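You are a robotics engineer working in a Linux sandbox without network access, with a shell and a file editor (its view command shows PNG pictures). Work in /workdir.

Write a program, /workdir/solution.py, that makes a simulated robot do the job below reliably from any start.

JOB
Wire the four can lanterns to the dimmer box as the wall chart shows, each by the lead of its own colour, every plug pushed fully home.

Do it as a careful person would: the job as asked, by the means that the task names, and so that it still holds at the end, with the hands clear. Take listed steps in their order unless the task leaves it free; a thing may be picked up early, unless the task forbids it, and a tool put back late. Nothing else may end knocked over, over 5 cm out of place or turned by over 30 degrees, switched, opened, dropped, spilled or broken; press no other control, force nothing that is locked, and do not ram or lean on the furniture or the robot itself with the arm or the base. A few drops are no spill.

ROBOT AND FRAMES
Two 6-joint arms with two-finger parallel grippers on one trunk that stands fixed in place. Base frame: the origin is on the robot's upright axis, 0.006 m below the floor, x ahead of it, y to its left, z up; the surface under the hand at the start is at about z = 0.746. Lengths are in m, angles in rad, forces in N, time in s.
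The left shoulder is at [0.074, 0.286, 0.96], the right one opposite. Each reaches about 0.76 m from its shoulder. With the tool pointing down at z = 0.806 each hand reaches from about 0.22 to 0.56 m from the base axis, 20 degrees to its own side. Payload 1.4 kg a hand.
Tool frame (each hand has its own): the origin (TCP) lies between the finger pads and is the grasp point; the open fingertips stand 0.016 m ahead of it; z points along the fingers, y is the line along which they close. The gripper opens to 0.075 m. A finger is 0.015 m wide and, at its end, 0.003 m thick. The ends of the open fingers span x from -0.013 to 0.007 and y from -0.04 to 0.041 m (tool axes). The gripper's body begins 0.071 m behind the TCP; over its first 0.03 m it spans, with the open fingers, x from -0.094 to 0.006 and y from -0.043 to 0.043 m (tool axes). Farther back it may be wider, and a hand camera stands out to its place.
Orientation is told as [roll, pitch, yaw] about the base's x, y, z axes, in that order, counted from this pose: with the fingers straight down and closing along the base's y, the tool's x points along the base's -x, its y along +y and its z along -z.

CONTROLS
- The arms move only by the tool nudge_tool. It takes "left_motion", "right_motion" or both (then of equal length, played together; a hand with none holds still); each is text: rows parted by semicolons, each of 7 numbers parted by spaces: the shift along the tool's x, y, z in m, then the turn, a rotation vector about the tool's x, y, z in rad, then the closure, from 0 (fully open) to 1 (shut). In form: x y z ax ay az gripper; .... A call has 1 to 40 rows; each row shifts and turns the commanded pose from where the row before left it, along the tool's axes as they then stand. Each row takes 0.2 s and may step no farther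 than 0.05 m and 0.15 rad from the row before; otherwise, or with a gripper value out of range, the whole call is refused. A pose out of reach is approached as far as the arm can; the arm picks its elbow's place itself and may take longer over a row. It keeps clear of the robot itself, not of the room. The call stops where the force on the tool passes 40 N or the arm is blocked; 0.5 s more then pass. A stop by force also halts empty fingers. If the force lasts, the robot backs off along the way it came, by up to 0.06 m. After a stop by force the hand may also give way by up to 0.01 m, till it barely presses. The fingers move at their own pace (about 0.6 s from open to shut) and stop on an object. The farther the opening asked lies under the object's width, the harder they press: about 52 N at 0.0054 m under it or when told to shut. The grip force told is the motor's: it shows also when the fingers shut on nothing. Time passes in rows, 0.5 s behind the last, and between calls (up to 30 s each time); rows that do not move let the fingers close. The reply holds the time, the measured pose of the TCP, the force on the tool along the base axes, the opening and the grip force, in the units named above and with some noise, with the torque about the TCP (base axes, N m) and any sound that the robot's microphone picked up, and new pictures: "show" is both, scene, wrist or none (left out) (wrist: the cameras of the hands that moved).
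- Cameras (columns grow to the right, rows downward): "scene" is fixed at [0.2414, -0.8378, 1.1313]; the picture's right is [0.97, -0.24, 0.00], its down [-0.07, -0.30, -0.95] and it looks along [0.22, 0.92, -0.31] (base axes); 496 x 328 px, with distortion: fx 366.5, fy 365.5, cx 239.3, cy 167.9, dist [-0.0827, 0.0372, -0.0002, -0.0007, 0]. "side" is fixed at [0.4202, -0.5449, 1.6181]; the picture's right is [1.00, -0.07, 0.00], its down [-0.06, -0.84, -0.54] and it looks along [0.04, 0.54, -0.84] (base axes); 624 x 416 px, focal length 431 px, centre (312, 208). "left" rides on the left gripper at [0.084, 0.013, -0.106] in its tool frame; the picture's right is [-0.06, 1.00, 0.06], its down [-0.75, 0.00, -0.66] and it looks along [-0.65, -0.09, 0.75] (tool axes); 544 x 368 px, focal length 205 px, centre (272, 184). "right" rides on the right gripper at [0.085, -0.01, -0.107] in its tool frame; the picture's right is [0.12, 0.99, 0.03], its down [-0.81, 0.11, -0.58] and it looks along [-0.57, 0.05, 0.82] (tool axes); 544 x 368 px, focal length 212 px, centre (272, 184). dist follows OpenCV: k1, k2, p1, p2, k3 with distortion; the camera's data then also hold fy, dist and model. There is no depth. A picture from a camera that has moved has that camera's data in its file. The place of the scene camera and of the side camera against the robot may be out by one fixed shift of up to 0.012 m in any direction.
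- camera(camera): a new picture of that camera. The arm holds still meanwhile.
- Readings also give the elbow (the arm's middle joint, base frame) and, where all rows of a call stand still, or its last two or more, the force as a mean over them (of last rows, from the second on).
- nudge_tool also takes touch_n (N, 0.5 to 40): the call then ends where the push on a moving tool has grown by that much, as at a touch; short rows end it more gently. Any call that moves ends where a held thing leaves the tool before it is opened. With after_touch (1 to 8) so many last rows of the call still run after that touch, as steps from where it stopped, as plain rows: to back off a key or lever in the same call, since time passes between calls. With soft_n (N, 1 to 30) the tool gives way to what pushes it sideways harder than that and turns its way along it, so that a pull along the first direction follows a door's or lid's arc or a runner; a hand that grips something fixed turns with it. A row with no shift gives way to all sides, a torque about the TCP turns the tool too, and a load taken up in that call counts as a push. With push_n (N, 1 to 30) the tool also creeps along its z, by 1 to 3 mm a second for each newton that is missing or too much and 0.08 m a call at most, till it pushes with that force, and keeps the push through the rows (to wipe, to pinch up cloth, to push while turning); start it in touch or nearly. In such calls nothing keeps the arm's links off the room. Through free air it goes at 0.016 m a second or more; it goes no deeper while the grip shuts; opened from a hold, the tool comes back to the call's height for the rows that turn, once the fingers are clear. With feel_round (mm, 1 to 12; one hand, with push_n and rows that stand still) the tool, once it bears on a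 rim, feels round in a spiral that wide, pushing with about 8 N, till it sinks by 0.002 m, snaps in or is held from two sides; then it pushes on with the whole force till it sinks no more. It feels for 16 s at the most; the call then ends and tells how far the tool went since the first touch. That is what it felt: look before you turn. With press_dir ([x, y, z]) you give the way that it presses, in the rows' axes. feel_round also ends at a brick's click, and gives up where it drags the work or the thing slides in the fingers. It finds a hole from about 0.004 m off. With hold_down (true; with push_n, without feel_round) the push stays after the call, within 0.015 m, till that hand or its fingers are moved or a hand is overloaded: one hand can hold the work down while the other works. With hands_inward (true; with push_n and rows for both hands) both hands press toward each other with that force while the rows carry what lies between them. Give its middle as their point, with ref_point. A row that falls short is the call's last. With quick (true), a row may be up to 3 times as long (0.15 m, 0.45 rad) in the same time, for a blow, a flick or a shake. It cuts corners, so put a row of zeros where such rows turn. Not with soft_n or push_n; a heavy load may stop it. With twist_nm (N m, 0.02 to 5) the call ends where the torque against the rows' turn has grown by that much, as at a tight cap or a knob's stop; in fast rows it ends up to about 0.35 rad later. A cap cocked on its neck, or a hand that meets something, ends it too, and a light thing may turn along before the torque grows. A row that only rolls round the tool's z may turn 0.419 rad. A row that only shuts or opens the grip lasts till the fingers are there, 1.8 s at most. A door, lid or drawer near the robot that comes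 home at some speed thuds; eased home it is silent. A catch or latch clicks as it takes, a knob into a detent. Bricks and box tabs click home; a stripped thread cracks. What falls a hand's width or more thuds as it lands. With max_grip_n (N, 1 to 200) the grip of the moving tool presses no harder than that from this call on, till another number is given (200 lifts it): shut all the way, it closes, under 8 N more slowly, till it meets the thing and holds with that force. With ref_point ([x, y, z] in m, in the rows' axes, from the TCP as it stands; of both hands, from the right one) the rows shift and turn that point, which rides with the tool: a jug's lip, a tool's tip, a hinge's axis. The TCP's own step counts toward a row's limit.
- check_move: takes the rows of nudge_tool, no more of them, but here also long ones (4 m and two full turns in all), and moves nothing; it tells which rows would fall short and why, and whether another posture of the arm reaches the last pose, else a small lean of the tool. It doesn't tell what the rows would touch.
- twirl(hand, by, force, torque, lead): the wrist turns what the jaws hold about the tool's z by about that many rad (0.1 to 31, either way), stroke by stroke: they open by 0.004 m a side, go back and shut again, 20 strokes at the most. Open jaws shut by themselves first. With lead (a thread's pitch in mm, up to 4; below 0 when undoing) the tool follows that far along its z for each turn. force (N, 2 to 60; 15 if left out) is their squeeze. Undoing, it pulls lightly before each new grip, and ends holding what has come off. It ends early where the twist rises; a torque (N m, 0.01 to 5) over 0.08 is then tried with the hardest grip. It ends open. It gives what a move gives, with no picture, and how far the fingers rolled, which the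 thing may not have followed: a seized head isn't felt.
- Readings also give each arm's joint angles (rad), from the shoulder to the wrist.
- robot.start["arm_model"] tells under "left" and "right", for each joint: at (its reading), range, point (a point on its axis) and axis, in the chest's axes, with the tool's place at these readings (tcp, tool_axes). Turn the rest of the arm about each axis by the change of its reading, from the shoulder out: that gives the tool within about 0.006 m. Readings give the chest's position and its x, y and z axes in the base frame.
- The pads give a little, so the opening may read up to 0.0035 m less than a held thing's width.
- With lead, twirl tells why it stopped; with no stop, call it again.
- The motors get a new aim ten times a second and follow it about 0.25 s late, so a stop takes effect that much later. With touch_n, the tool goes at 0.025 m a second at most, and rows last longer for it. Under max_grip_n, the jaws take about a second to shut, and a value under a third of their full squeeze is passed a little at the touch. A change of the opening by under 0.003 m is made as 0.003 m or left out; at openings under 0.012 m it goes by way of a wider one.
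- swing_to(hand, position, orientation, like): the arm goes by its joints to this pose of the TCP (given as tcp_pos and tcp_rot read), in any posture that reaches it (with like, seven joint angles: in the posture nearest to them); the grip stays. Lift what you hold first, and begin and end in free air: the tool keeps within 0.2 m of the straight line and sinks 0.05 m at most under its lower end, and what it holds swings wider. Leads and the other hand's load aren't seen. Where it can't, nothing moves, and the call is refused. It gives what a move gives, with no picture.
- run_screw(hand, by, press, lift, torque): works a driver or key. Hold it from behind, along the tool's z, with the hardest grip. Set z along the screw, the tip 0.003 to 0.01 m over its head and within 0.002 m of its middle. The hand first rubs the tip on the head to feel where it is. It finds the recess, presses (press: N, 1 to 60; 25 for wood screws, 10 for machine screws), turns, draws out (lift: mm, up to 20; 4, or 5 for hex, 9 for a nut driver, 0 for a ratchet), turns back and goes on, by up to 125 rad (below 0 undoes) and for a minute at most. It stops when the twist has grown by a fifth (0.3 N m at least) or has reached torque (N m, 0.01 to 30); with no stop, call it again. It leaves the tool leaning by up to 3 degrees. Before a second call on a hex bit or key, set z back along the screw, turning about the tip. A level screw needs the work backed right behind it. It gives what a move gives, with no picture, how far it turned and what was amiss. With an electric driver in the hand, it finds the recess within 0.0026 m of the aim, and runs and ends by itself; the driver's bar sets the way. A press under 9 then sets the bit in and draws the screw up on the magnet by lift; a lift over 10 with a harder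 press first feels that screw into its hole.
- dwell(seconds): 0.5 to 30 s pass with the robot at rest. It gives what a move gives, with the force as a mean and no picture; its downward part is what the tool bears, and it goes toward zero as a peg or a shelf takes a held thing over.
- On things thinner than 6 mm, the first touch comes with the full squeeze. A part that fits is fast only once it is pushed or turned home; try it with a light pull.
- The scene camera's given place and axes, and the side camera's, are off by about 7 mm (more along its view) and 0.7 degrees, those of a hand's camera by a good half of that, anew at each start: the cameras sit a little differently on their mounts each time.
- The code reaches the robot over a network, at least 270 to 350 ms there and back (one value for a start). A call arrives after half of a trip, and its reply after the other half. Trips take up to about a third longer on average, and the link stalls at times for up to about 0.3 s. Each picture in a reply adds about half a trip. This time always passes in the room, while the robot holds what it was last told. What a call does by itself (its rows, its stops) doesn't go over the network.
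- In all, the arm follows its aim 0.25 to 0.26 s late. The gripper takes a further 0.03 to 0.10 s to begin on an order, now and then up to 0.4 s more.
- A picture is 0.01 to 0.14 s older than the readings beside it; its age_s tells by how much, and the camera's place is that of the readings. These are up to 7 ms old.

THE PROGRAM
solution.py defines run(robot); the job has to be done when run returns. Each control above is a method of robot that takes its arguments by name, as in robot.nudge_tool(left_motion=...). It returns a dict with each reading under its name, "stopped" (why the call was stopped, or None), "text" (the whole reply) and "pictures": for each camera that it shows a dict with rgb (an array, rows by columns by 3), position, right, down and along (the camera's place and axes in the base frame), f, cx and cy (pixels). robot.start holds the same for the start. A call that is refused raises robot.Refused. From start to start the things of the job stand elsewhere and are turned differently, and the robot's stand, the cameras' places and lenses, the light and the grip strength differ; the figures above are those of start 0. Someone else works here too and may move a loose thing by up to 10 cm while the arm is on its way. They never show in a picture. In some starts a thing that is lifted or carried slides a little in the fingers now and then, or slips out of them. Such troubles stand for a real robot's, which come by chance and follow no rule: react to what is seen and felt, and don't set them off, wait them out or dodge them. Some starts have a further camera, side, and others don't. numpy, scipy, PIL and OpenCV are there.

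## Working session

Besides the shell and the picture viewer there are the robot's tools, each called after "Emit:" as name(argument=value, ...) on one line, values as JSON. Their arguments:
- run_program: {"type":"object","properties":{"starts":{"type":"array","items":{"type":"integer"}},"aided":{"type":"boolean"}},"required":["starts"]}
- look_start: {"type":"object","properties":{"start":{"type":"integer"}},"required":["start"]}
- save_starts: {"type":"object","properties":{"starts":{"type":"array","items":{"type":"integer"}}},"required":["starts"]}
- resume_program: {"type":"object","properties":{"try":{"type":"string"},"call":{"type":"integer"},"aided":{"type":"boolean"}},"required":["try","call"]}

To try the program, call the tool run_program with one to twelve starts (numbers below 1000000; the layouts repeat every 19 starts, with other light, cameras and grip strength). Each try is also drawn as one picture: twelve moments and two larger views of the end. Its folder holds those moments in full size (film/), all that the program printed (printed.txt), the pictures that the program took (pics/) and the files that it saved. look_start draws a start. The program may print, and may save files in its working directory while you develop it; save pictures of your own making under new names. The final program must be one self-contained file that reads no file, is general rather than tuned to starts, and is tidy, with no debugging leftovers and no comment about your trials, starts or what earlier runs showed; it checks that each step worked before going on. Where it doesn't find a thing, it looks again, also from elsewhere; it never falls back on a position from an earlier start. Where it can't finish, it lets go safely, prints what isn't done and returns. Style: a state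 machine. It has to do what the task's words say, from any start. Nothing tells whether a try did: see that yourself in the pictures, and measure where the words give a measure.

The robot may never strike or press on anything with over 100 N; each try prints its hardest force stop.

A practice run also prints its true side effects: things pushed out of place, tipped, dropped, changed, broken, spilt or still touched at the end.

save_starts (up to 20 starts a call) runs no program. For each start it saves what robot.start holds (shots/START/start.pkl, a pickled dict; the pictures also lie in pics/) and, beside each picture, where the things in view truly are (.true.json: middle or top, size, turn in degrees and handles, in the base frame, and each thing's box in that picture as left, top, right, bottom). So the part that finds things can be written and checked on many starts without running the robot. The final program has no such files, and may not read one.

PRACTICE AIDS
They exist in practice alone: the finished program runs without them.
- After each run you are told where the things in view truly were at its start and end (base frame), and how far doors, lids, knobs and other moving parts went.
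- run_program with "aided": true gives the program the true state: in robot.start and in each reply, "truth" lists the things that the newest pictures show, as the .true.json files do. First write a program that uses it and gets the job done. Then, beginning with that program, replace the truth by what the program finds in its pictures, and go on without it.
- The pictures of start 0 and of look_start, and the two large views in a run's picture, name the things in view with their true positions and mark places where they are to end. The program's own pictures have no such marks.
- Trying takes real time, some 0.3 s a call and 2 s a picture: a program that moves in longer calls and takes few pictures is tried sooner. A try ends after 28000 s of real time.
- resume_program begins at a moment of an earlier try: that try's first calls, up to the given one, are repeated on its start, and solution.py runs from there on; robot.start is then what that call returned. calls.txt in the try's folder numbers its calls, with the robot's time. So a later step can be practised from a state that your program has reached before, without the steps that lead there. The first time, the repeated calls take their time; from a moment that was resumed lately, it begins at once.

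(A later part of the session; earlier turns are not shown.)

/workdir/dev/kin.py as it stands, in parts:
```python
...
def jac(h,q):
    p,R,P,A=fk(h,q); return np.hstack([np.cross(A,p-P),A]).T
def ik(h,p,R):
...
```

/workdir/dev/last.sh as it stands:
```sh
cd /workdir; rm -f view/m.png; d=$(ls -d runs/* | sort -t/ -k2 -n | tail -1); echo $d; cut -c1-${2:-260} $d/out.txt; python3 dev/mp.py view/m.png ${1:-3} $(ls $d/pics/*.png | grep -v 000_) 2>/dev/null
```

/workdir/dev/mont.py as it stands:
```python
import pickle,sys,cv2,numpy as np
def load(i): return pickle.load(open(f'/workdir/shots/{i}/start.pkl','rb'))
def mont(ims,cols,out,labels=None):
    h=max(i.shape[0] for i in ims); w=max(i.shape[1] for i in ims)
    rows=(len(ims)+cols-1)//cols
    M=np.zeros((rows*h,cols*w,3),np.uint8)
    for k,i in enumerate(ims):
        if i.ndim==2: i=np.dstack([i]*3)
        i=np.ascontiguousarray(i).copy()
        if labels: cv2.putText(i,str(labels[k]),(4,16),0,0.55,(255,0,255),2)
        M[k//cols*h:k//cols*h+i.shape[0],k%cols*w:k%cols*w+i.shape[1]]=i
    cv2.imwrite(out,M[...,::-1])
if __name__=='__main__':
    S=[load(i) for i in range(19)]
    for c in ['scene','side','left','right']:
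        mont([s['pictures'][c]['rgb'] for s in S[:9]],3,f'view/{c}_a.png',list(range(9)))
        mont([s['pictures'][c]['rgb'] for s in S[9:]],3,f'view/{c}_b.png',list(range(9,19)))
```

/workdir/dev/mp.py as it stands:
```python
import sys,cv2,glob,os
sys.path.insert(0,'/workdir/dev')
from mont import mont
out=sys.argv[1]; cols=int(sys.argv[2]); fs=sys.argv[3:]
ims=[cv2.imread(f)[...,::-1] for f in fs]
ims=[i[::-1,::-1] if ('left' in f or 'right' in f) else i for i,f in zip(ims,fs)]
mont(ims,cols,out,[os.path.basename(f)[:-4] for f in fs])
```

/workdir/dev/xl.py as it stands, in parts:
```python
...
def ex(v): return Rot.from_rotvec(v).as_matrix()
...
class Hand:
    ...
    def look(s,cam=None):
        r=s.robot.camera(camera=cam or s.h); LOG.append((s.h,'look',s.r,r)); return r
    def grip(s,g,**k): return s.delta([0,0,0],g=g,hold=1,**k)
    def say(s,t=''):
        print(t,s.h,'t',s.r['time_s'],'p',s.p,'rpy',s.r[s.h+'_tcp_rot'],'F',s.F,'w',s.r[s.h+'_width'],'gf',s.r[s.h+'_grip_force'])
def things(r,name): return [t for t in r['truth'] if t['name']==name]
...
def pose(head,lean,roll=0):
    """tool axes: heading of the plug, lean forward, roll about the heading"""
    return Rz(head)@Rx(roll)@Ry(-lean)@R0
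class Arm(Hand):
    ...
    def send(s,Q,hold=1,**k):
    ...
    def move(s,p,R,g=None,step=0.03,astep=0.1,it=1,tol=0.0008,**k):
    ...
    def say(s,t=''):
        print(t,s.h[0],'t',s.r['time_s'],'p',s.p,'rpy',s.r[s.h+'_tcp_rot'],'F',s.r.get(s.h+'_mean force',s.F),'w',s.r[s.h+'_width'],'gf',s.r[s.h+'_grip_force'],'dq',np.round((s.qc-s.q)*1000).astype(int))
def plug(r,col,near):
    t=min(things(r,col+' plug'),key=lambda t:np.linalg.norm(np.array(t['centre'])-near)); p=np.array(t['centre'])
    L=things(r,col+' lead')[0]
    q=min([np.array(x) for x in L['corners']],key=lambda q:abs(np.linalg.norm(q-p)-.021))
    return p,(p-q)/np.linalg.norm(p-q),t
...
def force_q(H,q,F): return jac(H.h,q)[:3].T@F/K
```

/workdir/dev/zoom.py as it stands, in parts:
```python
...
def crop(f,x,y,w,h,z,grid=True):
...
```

View /workdir/view/m.png

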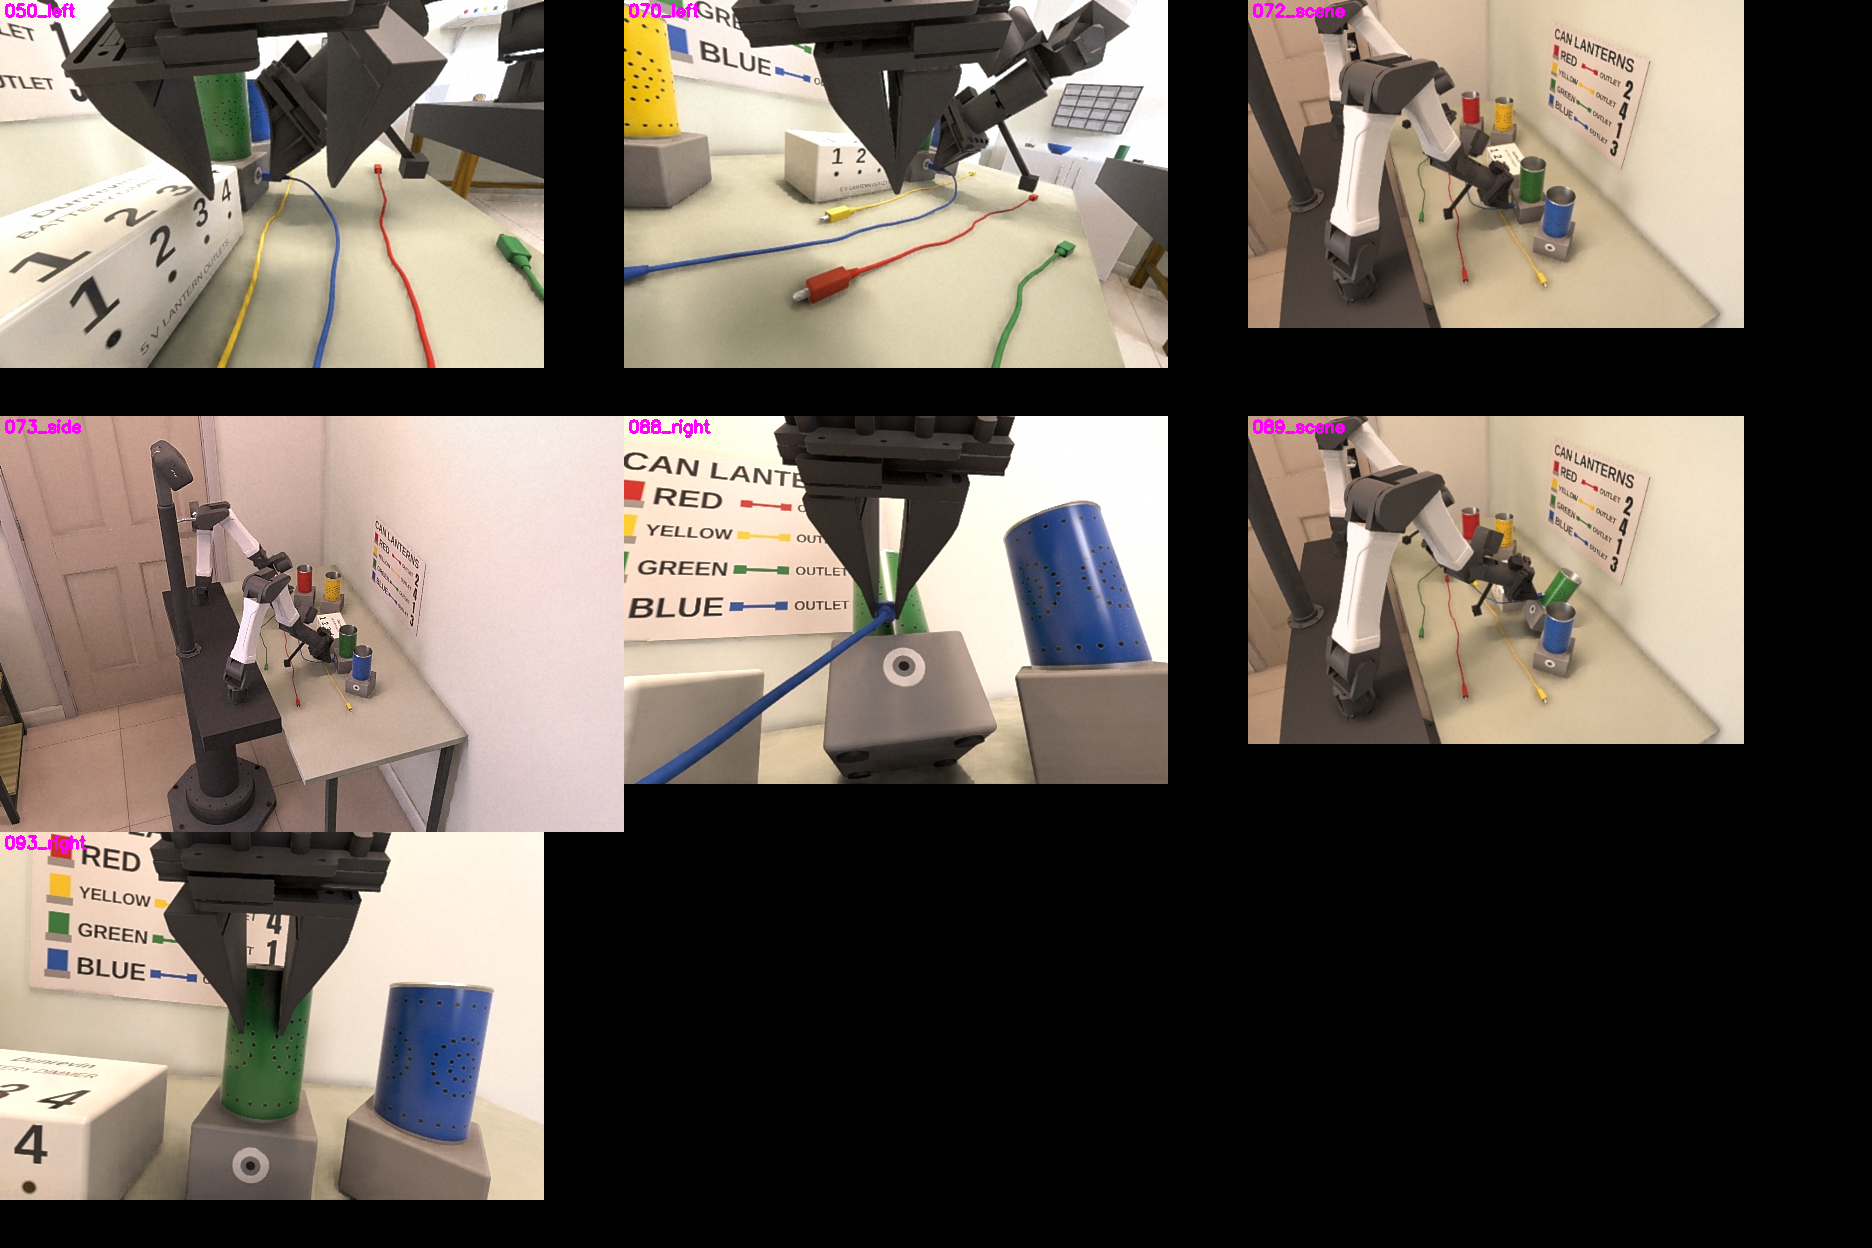

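```bash
cd /workdir && cat > solution.py <<'EOF'
import sys; sys.path.insert(0,'/workdir/dev')
from xl import *
@quiet
def run(robot):
    H=Arm(robot,'right'); L=Arm(robot,'left'); H.b*=0.8; L.b*=0.7; ln=0.85; Z=np.array([0,0,1.])
    hd=np.radians(-9); ax=np.array([np.cos(hd),np.sin(hd),0])
    L.move([0.41,0.13,0.85],pose(-1.2,0.8)); L.say()
    H.move(H.p-ax*0.03+Z*0.005,pose(hd,ln))
    B=things(H.look(),'dimmer box')[0]; print(B)
    hd=np.radians(B['yaw']+90); ax=np.array([np.cos(hd),np.sin(hd),0]); u=np.array([-ax[1],ax[0],0]); R=pose(hd,ln)
    S=np.array(B['centre'])-ax*0.0485-u*0.0355*1.5; S[2]=0.745+0.0385
    def rel(A=H,pr=True):
        r=A.r; p,a,t=plug(r,'blue',H.p); l=things(r,'dimmer box')[0]
        e=p+a*0.023-S
        if pr: print('   tip rel',np.round(1000*np.array([e@ax,e@u,e[2]]),1),t['tilt'],np.round(np.degrees(a@u)),l['centre'],l['yaw'],l['tilt'],H.F,np.round((H.qc-H.q)*1000))
        return e
    H.move(S-ax*0.055+Z*0.007,R); 
    for i in range(3):
        e=rel(); H.move(H.p-e-ax*0.004,R,step=0.01)
    rel(); H.look(); L.look()
    p0=H.p-rel()
    H.move(p0,R,step=0.002); rel()
    for F in (2,4,6,8,10,11,12,13,14,15,16,18,20,22,24,26):
        d=np.clip((H.p-p0)@ax,-0.001,0.012)
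        q=ik('right',p0+ax*(d+0.001),R)
        H.send([q+force_q(H,q,ax*F)],hold=1); print(F,H.p,end=''); e=rel()
        if F in (8,): H.look(); L.look()
        if e@ax>0.015: break
    H.look(); L.look()
EOF
```

```text
(no output)
```

Emit:
resume_program(try="015_start11", call=37, aided=true)

```text
start 11: the program ran to its end; ended at 74 s after 20 calls; force stops 0; side effects: blue lead b is still touched; picture: runs/017_start11/film.png
truly, at the start (base frame, m): green lead middle [0.288, 0.159, 0.748]; green plug middle [0.405, 0.346, 0.751], turned -137.0 degrees; green plug middle [0.22, -0.054, 0.751], turned -100.0 degrees; red lead middle [0.313, -0.053, 0.748]; red plug middle [0.359, 0.172, 0.751], turned -40.0 degrees; red plug middle [0.268, -0.279, 0.751], turned -55.0 degrees; blue lead middle [0.398, 0.051, 0.748]; blue plug middle [0.448, 0.271, 0.751], turned -100.0 degrees; blue plug middle [0.388, -0.155, 0.751], turned -102.0 degrees; yellow lead middle [0.43, -0.126, 0.748]; yellow plug middle [0.435, 0.104, 0.751], turned -112.0 degrees; yellow plug middle [0.425, -0.356, 0.751], turned -105.0 degrees; green can lantern middle [0.503, -0.148, 0.83], turned -99.0 degrees; dimmer box middle [0.517, 0.018, 0.784], turned -96.0 degrees; blue can lantern middle [0.501, -0.279, 0.83], turned -46.0 degrees; red can lantern middle [0.504, 0.323, 0.83], turned -117.0 degrees
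truly, at the end (base frame, m): green lead middle [0.288, 0.159, 0.748]; green plug middle [0.22, -0.054, 0.751], turned -100.0 degrees; red lead middle [0.313, -0.053, 0.748]; red plug middle [0.359, 0.172, 0.751], turned 60.0 degrees; red plug middle [0.268, -0.279, 0.751], turned 72.0 degrees; blue lead middle [0.367, 0.085, 0.756]; blue plug middle [0.458, -0.043, 0.784], turned 120.0 degrees; yellow lead middle [0.43, -0.126, 0.748]; yellow plug middle [0.435, 0.104, 0.751], turned -112.0 degrees; yellow plug middle [0.425, -0.356, 0.751], turned -105.0 degrees; dimmer box middle [0.525, 0.011, 0.784], turned -88.0 degrees; green can lantern middle [0.503, -0.148, 0.83], turned -100.0 degrees; yellow can lantern middle [0.595, 0.229, 0.83], turned -126.0 degrees; red can lantern middle [0.504, 0.323, 0.83], turned -117.0 degrees; blue can lantern middle [0.501, -0.279, 0.83], turned -46.0 degrees
```

```bash
cd /workdir && bash dev/last.sh
```

```text
runs/017_start11
 l t 54.3 p [0.4144 0.1272 0.8395] rpy [-0.014, -0.796, -1.199] F [ 3.7 -0.1 -1. ] w 0.0751 gf 0.1 dq [ -8 -62  32   4  -5  -3]
{'name': 'dimmer box', 'centre': [0.517, 0.018, 0.784], 'size': [0.165, 0.097, 0.078], 'yaw': -96.0, 'tilt': 0, 'foot_top_z': [0.745, 0.823]}
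   tip rel [-20.6   1.6   0.5] 90 1.0 [0.517, 0.018, 0.784] -96.0 0 [-1.9 -3.   1.2] [ 5. 13. -3.  1. 20.  9.]
   tip rel [-5.3  0.1  0.5] 90 1.0 [0.517, 0.018, 0.784] -96.0 0 [-3.1 -2.9  2.6] [ -5.  18. -18. -12. -11. -11.]
   tip rel [-4.4  0.3  0.5] 90 1.0 [0.517, 0.018, 0.784] -96.0 0 [-3.1 -2.5  0.7] [ -6.  16. -13. -16. -12. -12.]
   tip rel [-3.4  0.5  0.5] 90 1.0 [0.517, 0.018, 0.784] -96.0 0 [-2.8 -2.6  2. ] [ -7.  16. -11. -15. -14. -15.]
   tip rel [-3.4  0.5  0.5] 90 1.0 [0.517, 0.018, 0.784] -96.0 0 [-2.8 -2.6  2. ] [ -7.  16. -11. -15. -14. -15.]
   tip rel [-0.3 -0.3  2.6] 90 1.0 [0.517, 0.018, 0.784] -96.0 0 [-4.2 -3.3  1.2] [ -8.  17. -16. -13. -13. -12.]
2 [ 0.4303 -0.0291  0.7923]   tip rel [-0.2 -1.3  0.5] 90 1.0 [0.517, 0.018, 0.784] -97.0 0 [-2.9 -1.3  0.7] [ -7.   2. -10. -22.  13.  -4.]
4 [ 0.4307 -0.0294  0.7924]   tip rel [-0.2 -1.3  0.5] 90 1.0 [0.517, 0.018, 0.784] -97.0 0 [-5.2 -1.1  0.5] [-16.   0. -17. -43.  30.  -7.]
6 [ 0.4311 -0.0296  0.7924]   tip rel [-0.2 -1.3  0.5] 90 1.0 [0.517, 0.018, 0.784] -97.0 0 [-4.9 -0.7  0.2] [-24.  -2. -24. -60.  46.  -8.]
8 [ 0.4317 -0.0301  0.7927]   tip rel [ 0.9 -2.1  0.5] 90 1.0 [0.517, 0.018, 0.784] -97.0 0 [-7.5 -0.9 -0.5] [-30.  -3. -32. -79.  65.  -7.]
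10 [ 0.4386 -0.0353  0.7928]   tip rel [ 7.4 -6.6  0.5] 90 1.0 [0.52, 0.015, 0.784] -93.0 0 [-5.1 -1.4 -2.2] [-20.  -9. -35. -92.  83. -10.]
11 [ 0.4486 -0.0421  0.7926]   tip rel [ 18.2 -14.7   0.5] 90 -3.0 [0.525, 0.011, 0.784] -88.0 0 [-4.9 -2.6 -2.9] [-13. -10. -44. -97.  82. -12.]
```

View /workdir/view/m.png

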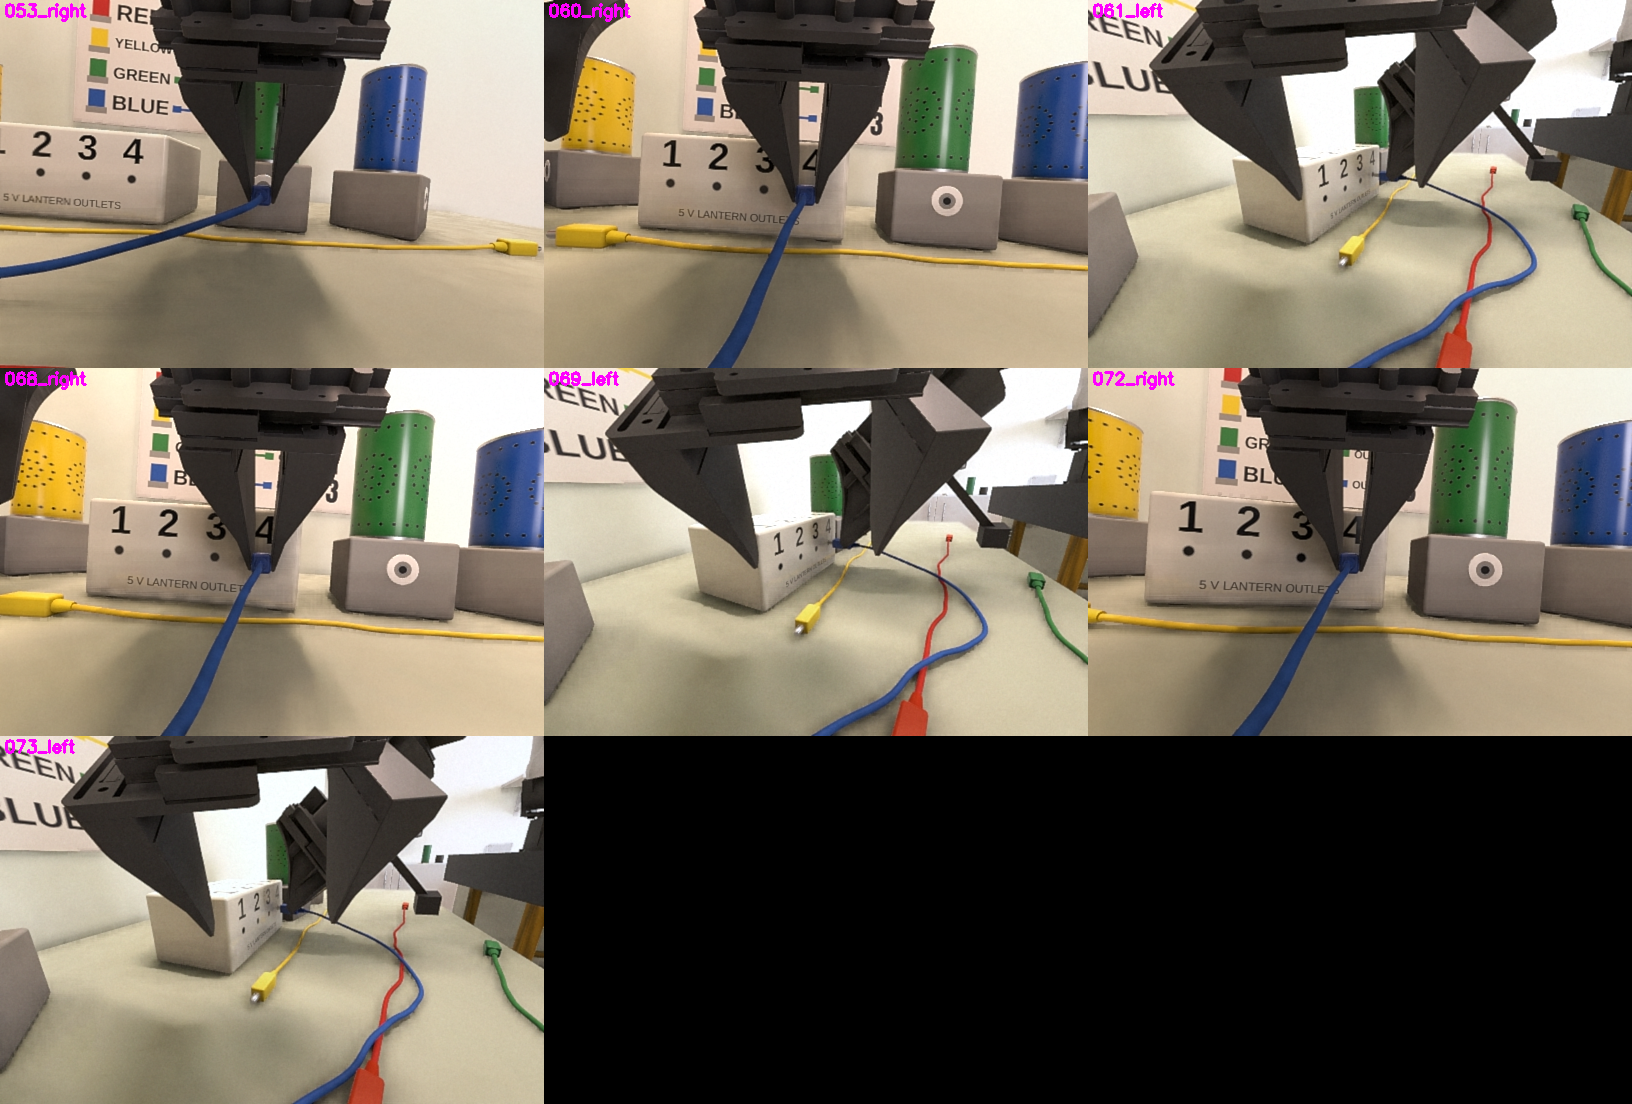

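```bash
cd /workdir && cat dev/zoom.py; python3 - <<'EOF'
import sys; sys.path.insert(0,'dev')
from zoom import *
from mont import *
d='runs/017_start11/pics/'
ims=[crop(d+'061_left.png',255,145,80,60,8),crop(d+'069_left.png',260,145,80,60,8),crop(d+'073_left.png',250,145,80,60,8),crop('runs/016_start11/pics/050_left.png',225,145,80,60,8)]
mont(ims,2,'view/m.png')
EOF
```

```text
import sys,cv2,numpy as np
sys.path.insert(0,'/workdir/dev')
from mont import mont
def crop(f,x,y,w,h,z,grid=True):
    im=cv2.imread(f)[::-1,::-1,::-1] if isinstance(f,str) else f
    c=cv2.resize(np.ascontiguousarray(im[y:y+h,x:x+w]),None,fx=z,fy=z,interpolation=cv2.INTER_CUBIC)
    if grid:
        for u in range((x+9)//10*10,x+w,10):
            cv2.line(c,(int((u-x+.5)*z),0),(int((u-x+.5)*z),6),(255,0,255))
            if u%20==0: cv2.putText(c,str(u),(int((u-x)*z)-10,18),0,.35,(255,0,255))
        for v in range((y+9)//10*10,y+h,10):
            cv2.line(c,(0,int((v-y+.5)*z)),(6,int((v-y+.5)*z)),(255,0,255))
            if v%20==0: cv2.putText(c,str(v),(8,int((v-y+.5)*z)+4),0,.35,(255,0,255))
    return c
```

View /workdir/view/m.png

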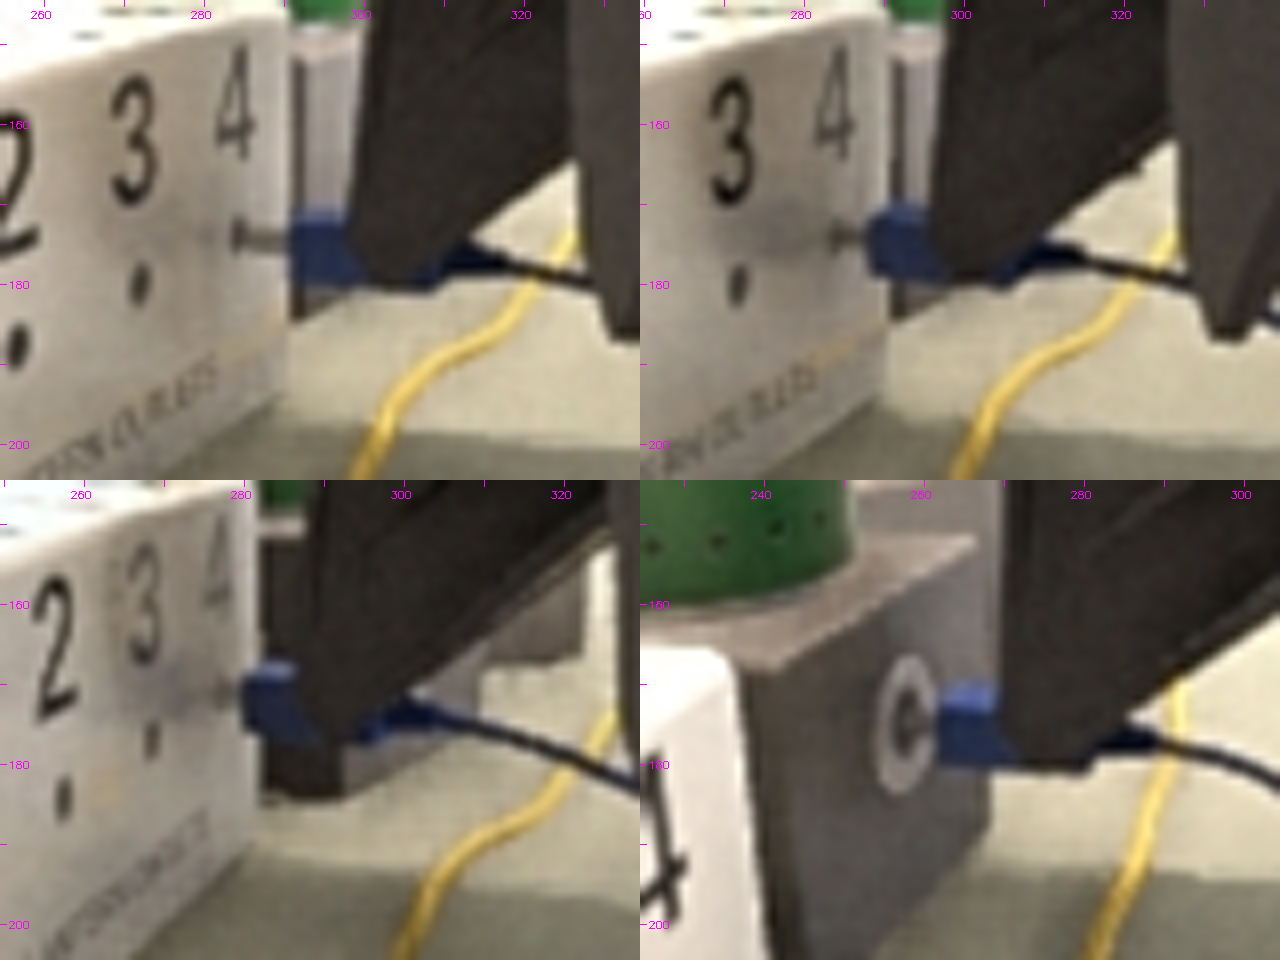

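```bash
cd /workdir && cat >> dev/xl.py <<'EOF'
def force_at(H,q,F,r):
    J=jac(H.h,q); return (J[:3].T@F+J[3:].T@np.cross(r,F))/K
EOF
cat > solution.py <<'EOF'
import sys; sys.path.insert(0,'/workdir/dev')
from xl import *
@quiet
def run(robot):
    H=Arm(robot,'right'); L=Arm(robot,'left'); H.b*=0.85; L.b*=0.7; ln=0.85
    hd=np.radians(-9); ax=np.array([np.cos(hd),np.sin(hd),0]); u=np.array([-ax[1],ax[0],0]); Z=np.array([0,0,1.])
    def rel(A=H):
        r=A.r; p,a,t=plug(r,'blue',H.p); l=things(r,'green can lantern')[0]
        S=np.array([*l['centre'][:2],.745+0.039])-ax*0.0415
        e=p+ax*0.023-S; print('   tip rel',np.round(1000*np.array([e@ax,e@u,e[2]]),1),t['tilt'],l['centre'],l['yaw'],l['tilt'],r.get('right_mean force'),r['right_tcp_rot'],np.round((H.qc-H.q)*1000)); return e
    p0=H.p; R=H.R; H.look(); L.look()
    for F,D in ((6,0),(6,2),(7,4),(8,6),(10,7),(11,8),(12,8),(13,9),(14,10),(15,10),(16,11),(17,12),(18,12),(20,13),(22,14)):
        d=np.clip((H.p-p0)@ax,-0.001,0.01)
        q=ik('right',p0+ax*(d+0.0005),R)
        H.send([q+force_at(H,q,ax*F-Z*D,ax*0.033-Z*0.007)],hold=2); print(F,D,np.round(1000*(H.p-p0),1),end=''); rel()
        if (H.p-p0)@ax>0.012: break
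    H.look(); L.look()
    H.send([H.q],hold=2); rel(); L.look()
EOF
```

```text
(no output)
```

Emit:
resume_program(try="015_start11", call=37, aided=true)

```text
start 11: the program ran to its end; ended at 78 s after 21 calls; force stops 0; side effects: blue lead b is still touched; picture: runs/018_start11/film.png
truly, at the start (base frame, m): green lead middle [0.288, 0.159, 0.748]; green plug middle [0.405, 0.346, 0.751], turned -137.0 degrees; green plug middle [0.22, -0.054, 0.751], turned -100.0 degrees; red lead middle [0.313, -0.053, 0.748]; red plug middle [0.359, 0.172, 0.751], turned -40.0 degrees; red plug middle [0.268, -0.279, 0.751], turned -55.0 degrees; blue lead middle [0.398, 0.051, 0.748]; blue plug middle [0.448, 0.271, 0.751], turned -100.0 degrees; blue plug middle [0.388, -0.155, 0.751], turned -102.0 degrees; yellow lead middle [0.43, -0.126, 0.748]; yellow plug middle [0.435, 0.104, 0.751], turned -112.0 degrees; yellow plug middle [0.425, -0.356, 0.751], turned -105.0 degrees; green can lantern middle [0.503, -0.148, 0.83], turned -99.0 degrees; dimmer box middle [0.517, 0.018, 0.784], turned -96.0 degrees; blue can lantern middle [0.501, -0.279, 0.83], turned -46.0 degrees; red can lantern middle [0.504, 0.323, 0.83], turned -117.0 degrees
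truly, at the end (base frame, m): green lead middle [0.288, 0.159, 0.748]; green plug middle [0.22, -0.054, 0.751], turned -100.0 degrees; red lead middle [0.313, -0.053, 0.748]; red plug middle [0.268, -0.279, 0.751], turned -55.0 degrees; blue lead middle [0.395, 0.045, 0.755]; blue plug middle [0.443, -0.138, 0.784], turned 155.0 degrees; yellow lead middle [0.43, -0.126, 0.748]; yellow plug middle [0.425, -0.356, 0.751], turned -105.0 degrees; green can lantern middle [0.503, -0.148, 0.83], turned -100.0 degrees; dimmer box middle [0.517, 0.018, 0.784], turned -96.0 degrees; blue can lantern middle [0.501, -0.279, 0.83], turned -46.0 degrees; yellow can lantern middle [0.595, 0.229, 0.83], turned -126.0 degrees; red can lantern middle [0.504, 0.323, 0.83], turned -117.0 degrees
```

```bash
cd /workdir && bash dev/last.sh
```

```text
runs/018_start11
6 0 [ 0.4 -0.2  0.1]   tip rel [1.7 0.2 0. ] 91 [0.503, -0.148, 0.83] -100.0 0 [-5.06, 0.53, -0.89] [0.002, -0.866, -0.169] [-18. -10. -29. -59.  41.  -1.]
6 2 [ 0.2 -0.3 -0.2]   tip rel [1.7 0.2 0. ] 91 [0.503, -0.148, 0.83] -100.0 0 [-4.94, 0.56, 0.63] [0.0, -0.863, -0.166] [-18.   1. -22. -40.  30.  -1.]
7 4 [ 0.1 -0.5 -0.5]   tip rel [1.7 0.2 0. ] 91 [0.503, -0.148, 0.83] -100.0 0 [-5.69, 0.8, 2.03] [0.0, -0.863, -0.166] [-20.   9. -19. -28.  24.   0.]
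8 6 [ 0.  -0.7 -0.5]   tip rel [1.7 0.2 0. ] 91 [0.503, -0.148, 0.83] -100.0 0 [-6.15, 1.32, 4.11] [0.0, -0.862, -0.166] [-22.  18. -15. -19.  19.   0.]
10 7 [ 0.1 -0.8 -0.5]   tip rel [1.7 0.2 0. ] 91 [0.503, -0.148, 0.83] -100.0 0 [-7.84, 0.35, 4.55] [0.0, -0.862, -0.166] [-27.  19. -19. -31.  28.   1.]
11 8 [ 0.4 -0.9 -0.7]   tip rel [1.7 0.2 0. ] 91 [0.503, -0.148, 0.83] -100.0 0 [-8.67, 0.17, 5.6] [0.0, -0.862, -0.168] [-29.  21. -18. -32.  28.  -1.]
12 8 [ 0.8 -1.  -0.6]   tip rel [1.7 0.2 0. ] 91 [0.503, -0.148, 0.83] -100.0 0 [-9.22, 1.53, 4.79] [0.002, -0.862, -0.17] [-31.  20. -22. -44.  36.  -1.]
13 9 [ 1.  -1.2 -0.7]   tip rel [1.7 0.2 0. ] 91 [0.503, -0.148, 0.83] -100.0 0 [-10.91, 1.37, 5.36] [0.004, -0.862, -0.171] [-34.  24. -25. -42.  38.  -1.]
14 10 [ 1.1 -1.2 -0.7]   tip rel [1.7 0.2 0. ] 91 [0.503, -0.148, 0.83] -100.0 0 [-11.01, 2.02, 6.21] [0.004, -0.862, -0.171] [-37.  28. -25. -43.  39.  -1.]
15 10 [ 1.3 -1.2 -0.7]   tip rel [1.7 0.2 0. ] 91 [0.503, -0.148, 0.83] -100.0 0 [-11.38, 1.95, 6.38] [0.005, -0.864, -0.173] [-40.  26. -30. -51.  44.  -2.]
16 11 [ 2.1 -1.4 -0.6]   tip rel [2.7 0.3 0. ] 91 [0.503, -0.148, 0.83] -100.0 0 [-11.68, 3.01, 6.89] [0.009, -0.864, -0.176] [-40.  29. -30. -50.  48.  -2.]
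17 12 [ 2.6 -1.5 -0.8]   tip rel [2.7 0.3 0. ] 91 [0.503, -0.148, 0.83] -100.0 0 [-14.73, 1.2, 9.07] [0.009, -0.864, -0.178] [-44.  32. -31. -52.  47.  -4.]
18 12 [ 3.  -1.6 -0.8]   tip rel [3.7 0.5 0. ] 91 [0.503, -0.148, 0.83] -100.0 0 [-15.99, 1.46, 7.93] [0.009, -0.866, -0.178] [-48.  30. -36. -60.  53.  -4.]
20 13 [ 3.4 -1.9 -1. ]   tip rel [3.7 0.5 0. ] 91 [0.503, -0.148, 0.83] -100.0 0 [-17.33, 1.09, 9.34] [0.009, -0.866, -0.18] [-53.  32. -40. -73.  60.  -5.]
22 14 [ 4.2 -2.1 -0.7]   tip rel [3.7 0.5 0. ] 91 [0.503, -0.148, 0.83] -100.0 0 [-19.34, 1.6, 9.64] [0.011, -0.866, -0.183] [-57.  34. -43. -86.  68.  -7.]
   tip rel [3.7 0.5 0. ] 91 [0.503, -0.148, 0.83] -100.0 0 [-5.09, 0.71, 4.7] [0.011, -0.864, -0.174] [-5.  4. -4. -0.  3.  2.]
```

```bash
cd /workdir && ls runs/018_start11/pics | grep png; python3 - <<'EOF'
import sys,glob,pickle; sys.path.insert(0,'dev')
from zoom import *
from mont import *
d='runs/018_start11/pics/'
fs=[f for f in sorted(glob.glob(d+'*left.png')) if '000_' not in f]
ims=[crop(f,235,150,64,48,10) for f in fs]
ims+=[crop(f,232,165,64,48,10) for f in sorted(glob.glob(d+'*right.png')) if '000_' not in f]
mont(ims,3,'view/m.png')
L=pickle.load(open('runs/018_start11/log.pkl','rb'))
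for e in L:
    if e[1] not in('cmd','look'): print([k for k in e[3] if not k.startswith(('left_','right_'))])
print(L[-1][3]['truth'])
EOF
```

```text
051_right.png
052_left.png
072_right.png
073_left.png
075_left.png
['stopped', 'text', 'time_s', "right joints allow a turn about the tool's z of", 'chest position', 'chest axes', 'truth', 'pictures']
['stopped', 'text', 'time_s', "right joints allow a turn about the tool's z of", 'chest position', 'chest axes', 'truth', 'pictures']
['stopped', 'text', 'time_s', "right joints allow a turn about the tool's z of", 'chest position', 'chest axes', 'truth', 'pictures']
['stopped', 'text', 'time_s', "right joints allow a turn about the tool's z of", 'chest position', 'chest axes', 'truth', 'pictures']
['stopped', 'text', 'time_s', "right joints allow a turn about the tool's z of", 'chest position', 'chest axes', 'truth', 'pictures']
['stopped', 'text', 'time_s', "right joints allow a turn about the tool's z of", 'chest position', 'chest axes', 'truth', 'pictures']
['stopped', 'text', 'time_s', "right joints allow a turn about the tool's z of", 'chest position', 'chest axes', 'truth', 'pictures']
['stopped', 'text', 'time_s', "right joints allow a turn about the tool's z of", 'chest position', 'chest axes', 'truth', 'pictures']
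['stopped', 'text', 'time_s', "right joints allow a turn about the tool's z of", 'chest position', 'chest axes', 'truth', 'pictures']
['stopped', 'text', 'time_s', "right joints allow a turn about the tool's z of", 'chest position', 'chest axes', 'truth', 'pictures']
['stopped', 'text', 'time_s', "right joints allow a turn about the tool's z of", 'chest position', 'chest axes', 'truth', 'pictures']
['stopped', 'text', 'time_s', "right joints allow a turn about the tool's z of", 'chest position', 'chest axes', 'truth', 'pictures']
['stopped', 'text', 'time_s', "right joints allow a turn about the tool's z of", 'chest position', 'chest axes', 'truth', 'pictures']
['stopped', 'text', 'time_s', "right joints allow a turn about the tool's z of", 'chest position', 'chest axes', 'truth', 'pictures']
['stopped', 'text', 'time_s', "right joints allow a turn about the tool's z of", 'chest position', 'chest axes', 'truth', 'pictures']
['stopped', 'text', 'time_s', "right joints allow a turn about the tool's z of", 'chest position', 'chest axes', 'truth', 'pictures']
[{'name': 'green lead', 'centre': [0.288, 0.159, 0.748], 'corners': [[0.226, -0.034, 0.751], [0.396, 0.326, 0.751], [0.396, 0.326, 0.751], [0.226, -0.034, 0.751]], 'top_z': 0.751}, {'name': 'green plug', 'centre': [0.22, -0.054, 0.751], 'size': [0.012, 0.012, 0.046], 'yaw': -100.0, 'tilt': 90, 'foot_top_z': [0.745, 0.757]}, {'name': 'red lead', 'centre': [0.313, -0.053, 0.748], 'corners': [[0.272, -0.258, 0.751], [0.354, 0.152, 0.751], [0.354, 0.152, 0.751], [0.272, -0.258, 0.751]], 'top_z': 0.751}, {'name': 'red plug', 'centre': [0.268, -0.279, 0.751], 'size': [0.012, 0.012, 0.046], 'yaw': -55.0, 'tilt': 90, 'foot_top_z': [0.745, 0.757]}, {'name': 'blue lead', 'centre': [0.395, 0.045, 0.755], 'corners': [[0.422, -0.135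, 0.783], [0.441, 0.246, 0.751], [0.441, 0.246, 0.751], [0.396, -0.123, 0.778]], 'top_z': 0.783}, {'name': 'blue plug', 'centre': [0.443, -0.138, 0.784], 'size': [0.012, 0.012, 0.046], 'yaw': 155.0, 'tilt': 91, 'foot_top_z': [0.777, 0.79]}, {'name': 'yellow lead', 'centre': [0.43, -0.126, 0.748], 'corners': [[0.425, -0.335, 0.751], [0.425, -0.335, 0.751], [0.435, 0.083, 0.751], [0.435, 0.083, 0.751]], 'top_z': 0.751}, {'name': 'yellow plug', 'centre': [0.425, -0.356, 0.751], 'size': [0.012, 0.012, 0.046], 'yaw': -105.0, 'tilt': 90, 'foot_top_z': [0.745, 0.757]}, {'name': 'green can lantern', 'centre': [0.503, -0.148, 0.83], 'size': [0.084, 0.084, 0.169], 'yaw': -100.0, 'tilt': 0, 'foot_top_z': [0.745, 0.915]}, {'name': 'dimmer box', 'centre': [0.517, 0.018, 0.784], 'size': [0.165, 0.097, 0.078], 'yaw': -96.0, 'tilt': 0, 'foot_top_z': [0.745, 0.823]}, {'name': 'blue can lantern', 'centre': [0.501, -0.279, 0.83], 'size': [0.084, 0.084, 0.169], 'yaw': -46.0, 'tilt': 0, 'foot_top_z': [0.745, 0.915]}, {'name': 'yellow can lantern', 'centre': [0.595, 0.229, 0.83], 'size': [0.084, 0.084, 0.169], 'yaw': -126.0, 'tilt': 0, 'foot_top_z': [0.745, 0.915]}, {'name': 'red can lantern', 'centre': [0.504, 0.323, 0.83], 'size': [0.084, 0.084, 0.169], 'yaw': -117.0, 'tilt': 0, 'foot_top_z': [0.745, 0.915]}]
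```

View /workdir/view/m.png

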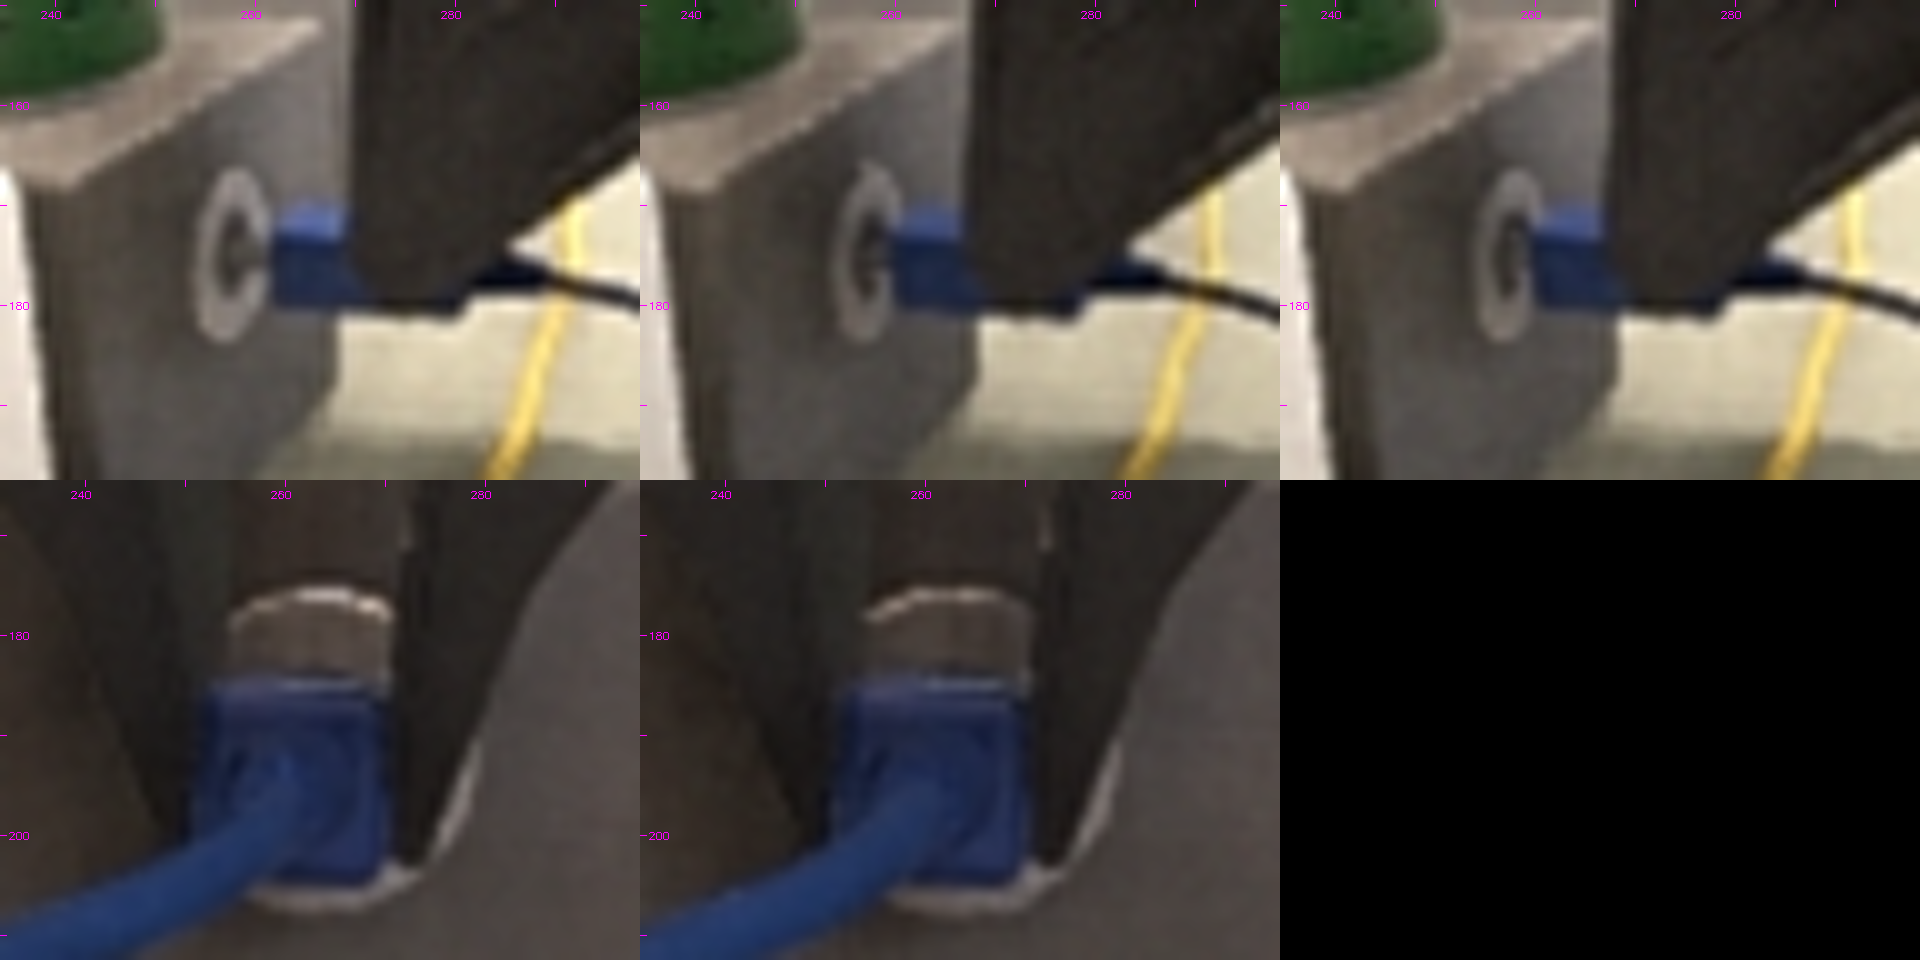

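```bash
cd /workdir && tail -8 runs/018_start11/calls.txt | cut -c1-150; cp runs/018_start11/log.pkl dev/resume.pkl
cat > solution.py <<'EOF'
import sys; sys.path.insert(0,'/workdir/dev')
from xl import *
@quiet
def run(robot):
    H=Arm(robot,'right'); L=Arm(robot,'left'); H.b*=0.85; L.b*=0.7; ln=0.85
    hd=np.radians(-9); ax=np.array([np.cos(hd),np.sin(hd),0]); u=np.array([-ax[1],ax[0],0]); Z=np.array([0,0,1.])
    def rel(A=H):
        r=A.r; p,a,t=plug(r,'blue',H.p); l=things(r,'green can lantern')[0]
        S=np.array([*l['centre'][:2],.745+0.039])-ax*0.0415
        e=p+ax*0.023-S; print('   tip rel',np.round(1000*np.array([e@ax,e@u,e[2]]),1),t['tilt'],l['centre'],l['yaw'],l['tilt'],r.get('right_mean force'),r['right_tcp_rot']); return e
    p0=H.p; R=H.R
    for F,D in ((23,14),(24,14),(25,15),(26,16),(28,18),(30,20),(32,22)):
        d=np.clip((H.p-p0)@ax,-0.001,0.01)
        q=ik('right',p0+ax*(d+0.0005),R)
        H.send([q+force_at(H,q,ax*F-Z*D,ax*0.033-Z*0.007)],hold=2); print(F,D,np.round(1000*(H.p-p0),1),end=''); rel()
        if (H.p-p0)@ax>0.012: break
    L.look()
    F,D=24,15
    for w in (ax*0.1,Z*0.05,u*0.05):
        Q=[]
        for s in (1,-1,1,-1,0):
            d=np.clip((H.p-p0)@ax,-0.001,0.01); r=ax*0.03-Z*0.007
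            q=ik('right',p0+ax*(d+0.0005)+r-ex(w*s)@r,ex(w*s)@R); Q+=[q+force_at(H,q,ax*F-Z*D,r)]*2
        H.send(Q,hold=2); print(w,np.round(1000*(H.p-p0),1),end=''); rel()
    H.look(); L.look()
    H.send([H.q],hold=2); rel(); H.grip(0.7); H.move(H.p-ax*0.02+Z*0.05,R); rel(); L.look(); H.look()
EOF
```

```text
51 70.7 s nudge_tool
52 72.2 s nudge_tool
53 73.7 s nudge_tool
54 75.1 s nudge_tool
55 75.5 s camera
56 75.9 s camera
57 77.6 s nudge_tool
58 77.9 s camera
```

Emit:
resume_program(try="018_start11", call=54, aided=true)

```text
start 11: the program ran to its end; ended at 95 s after 13 calls; force stops 0; side effects: none; picture: runs/019_start11/film.png
truly, at the start (base frame, m): green lead middle [0.288, 0.159, 0.748]; green plug middle [0.405, 0.346, 0.751], turned -137.0 degrees; green plug middle [0.22, -0.054, 0.751], turned -100.0 degrees; red lead middle [0.313, -0.053, 0.748]; red plug middle [0.359, 0.172, 0.751], turned -40.0 degrees; red plug middle [0.268, -0.279, 0.751], turned -55.0 degrees; blue lead middle [0.398, 0.051, 0.748]; blue plug middle [0.448, 0.271, 0.751], turned -100.0 degrees; blue plug middle [0.388, -0.155, 0.751], turned -102.0 degrees; yellow lead middle [0.43, -0.126, 0.748]; yellow plug middle [0.435, 0.104, 0.751], turned -112.0 degrees; yellow plug middle [0.425, -0.356, 0.751], turned -105.0 degrees; green can lantern middle [0.503, -0.148, 0.83], turned -99.0 degrees; dimmer box middle [0.517, 0.018, 0.784], turned -96.0 degrees; blue can lantern middle [0.501, -0.279, 0.83], turned -46.0 degrees; red can lantern middle [0.504, 0.323, 0.83], turned -117.0 degrees
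truly, at the end (base frame, m): green lead middle [0.288, 0.159, 0.748]; green plug middle [0.22, -0.054, 0.751], turned -100.0 degrees; red lead middle [0.313, -0.053, 0.748]; red plug middle [0.359, 0.172, 0.751], turned -40.0 degrees; red plug middle [0.268, -0.279, 0.751], turned -55.0 degrees; blue lead middle [0.413, 0.035, 0.754]; blue plug middle [0.475, -0.153, 0.783], turned -164.0 degrees; yellow lead middle [0.43, -0.126, 0.748]; yellow plug middle [0.425, -0.356, 0.751], turned -105.0 degrees; green can lantern middle [0.532, -0.162, 0.83], turned -98.0 degrees; dimmer box middle [0.517, 0.018, 0.784], turned -96.0 degrees; blue can lantern middle [0.501, -0.279, 0.83], turned -46.0 degrees; yellow can lantern middle [0.595, 0.229, 0.83], turned -126.0 degrees; red can lantern middle [0.504, 0.323, 0.83], turned -117.0 degrees
```

```bash
cd /workdir && bash dev/last.sh; python3 - <<'EOF'
import sys,glob,pickle; sys.path.insert(0,'dev')
from zoom import *
from mont import *
d='runs/019_start11/pics/'
fs=[f for f in sorted(glob.glob(d+'*left.png')) if '000_' not in f]
ims=[crop(f,235,150,64,48,8) for f in fs]
mont(ims,3,'view/m.png')
EOF
```

```text
runs/019_start11
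23 14 [ 0.2 -0.2  0. ]   tip rel [3.7 0.5 0. ] 91 [0.503, -0.148, 0.83] -100.0 0 [-18.91, 3.27, 10.3] [0.01, -0.868, -0.183]
24 14 [13.2 -6.8 -0.2]   tip rel [ 5.  -1.3 -1. ] 92 [0.516, -0.154, 0.83] -97.0 0 [-12.6, 2.36, 4.41] [0.049, -0.885, -0.244]
[ 0.0988 -0.0156  0.    ] [ 27.6 -11.7  -1. ]   tip rel [ 6.8 -0.  -1. ] 94 [0.529, -0.16, 0.83] -97.0 0 [-6.33, 4.82, 2.84] [-0.009, -0.906, -0.221]
[0.   0.   0.05] [ 28.8 -11.3  -0.9]   tip rel [ 6.8 -0.  -1. ] 94 [0.53, -0.16, 0.83] -99.0 0 [-5.88, 3.57, 1.89] [0.052, -0.902, -0.277]
[0.0078 0.0494 0.    ] [ 30.4 -13.1  -1.4]   tip rel [ 6.8 -0.  -1. ] 94 [0.532, -0.162, 0.83] -98.0 0 [-4.34, 0.93, -1.27] [0.073, -0.916, -0.288]
   tip rel [ 6.8 -0.  -1. ] 94 [0.532, -0.162, 0.83] -98.0 0 [-1.22, 0.12, 0.84] [0.073, -0.915, -0.283]
   tip rel [ 6.8 -0.  -1. ] 93 [0.532, -0.162, 0.83] -98.0 0 None [0.019, -0.874, -0.19]
```

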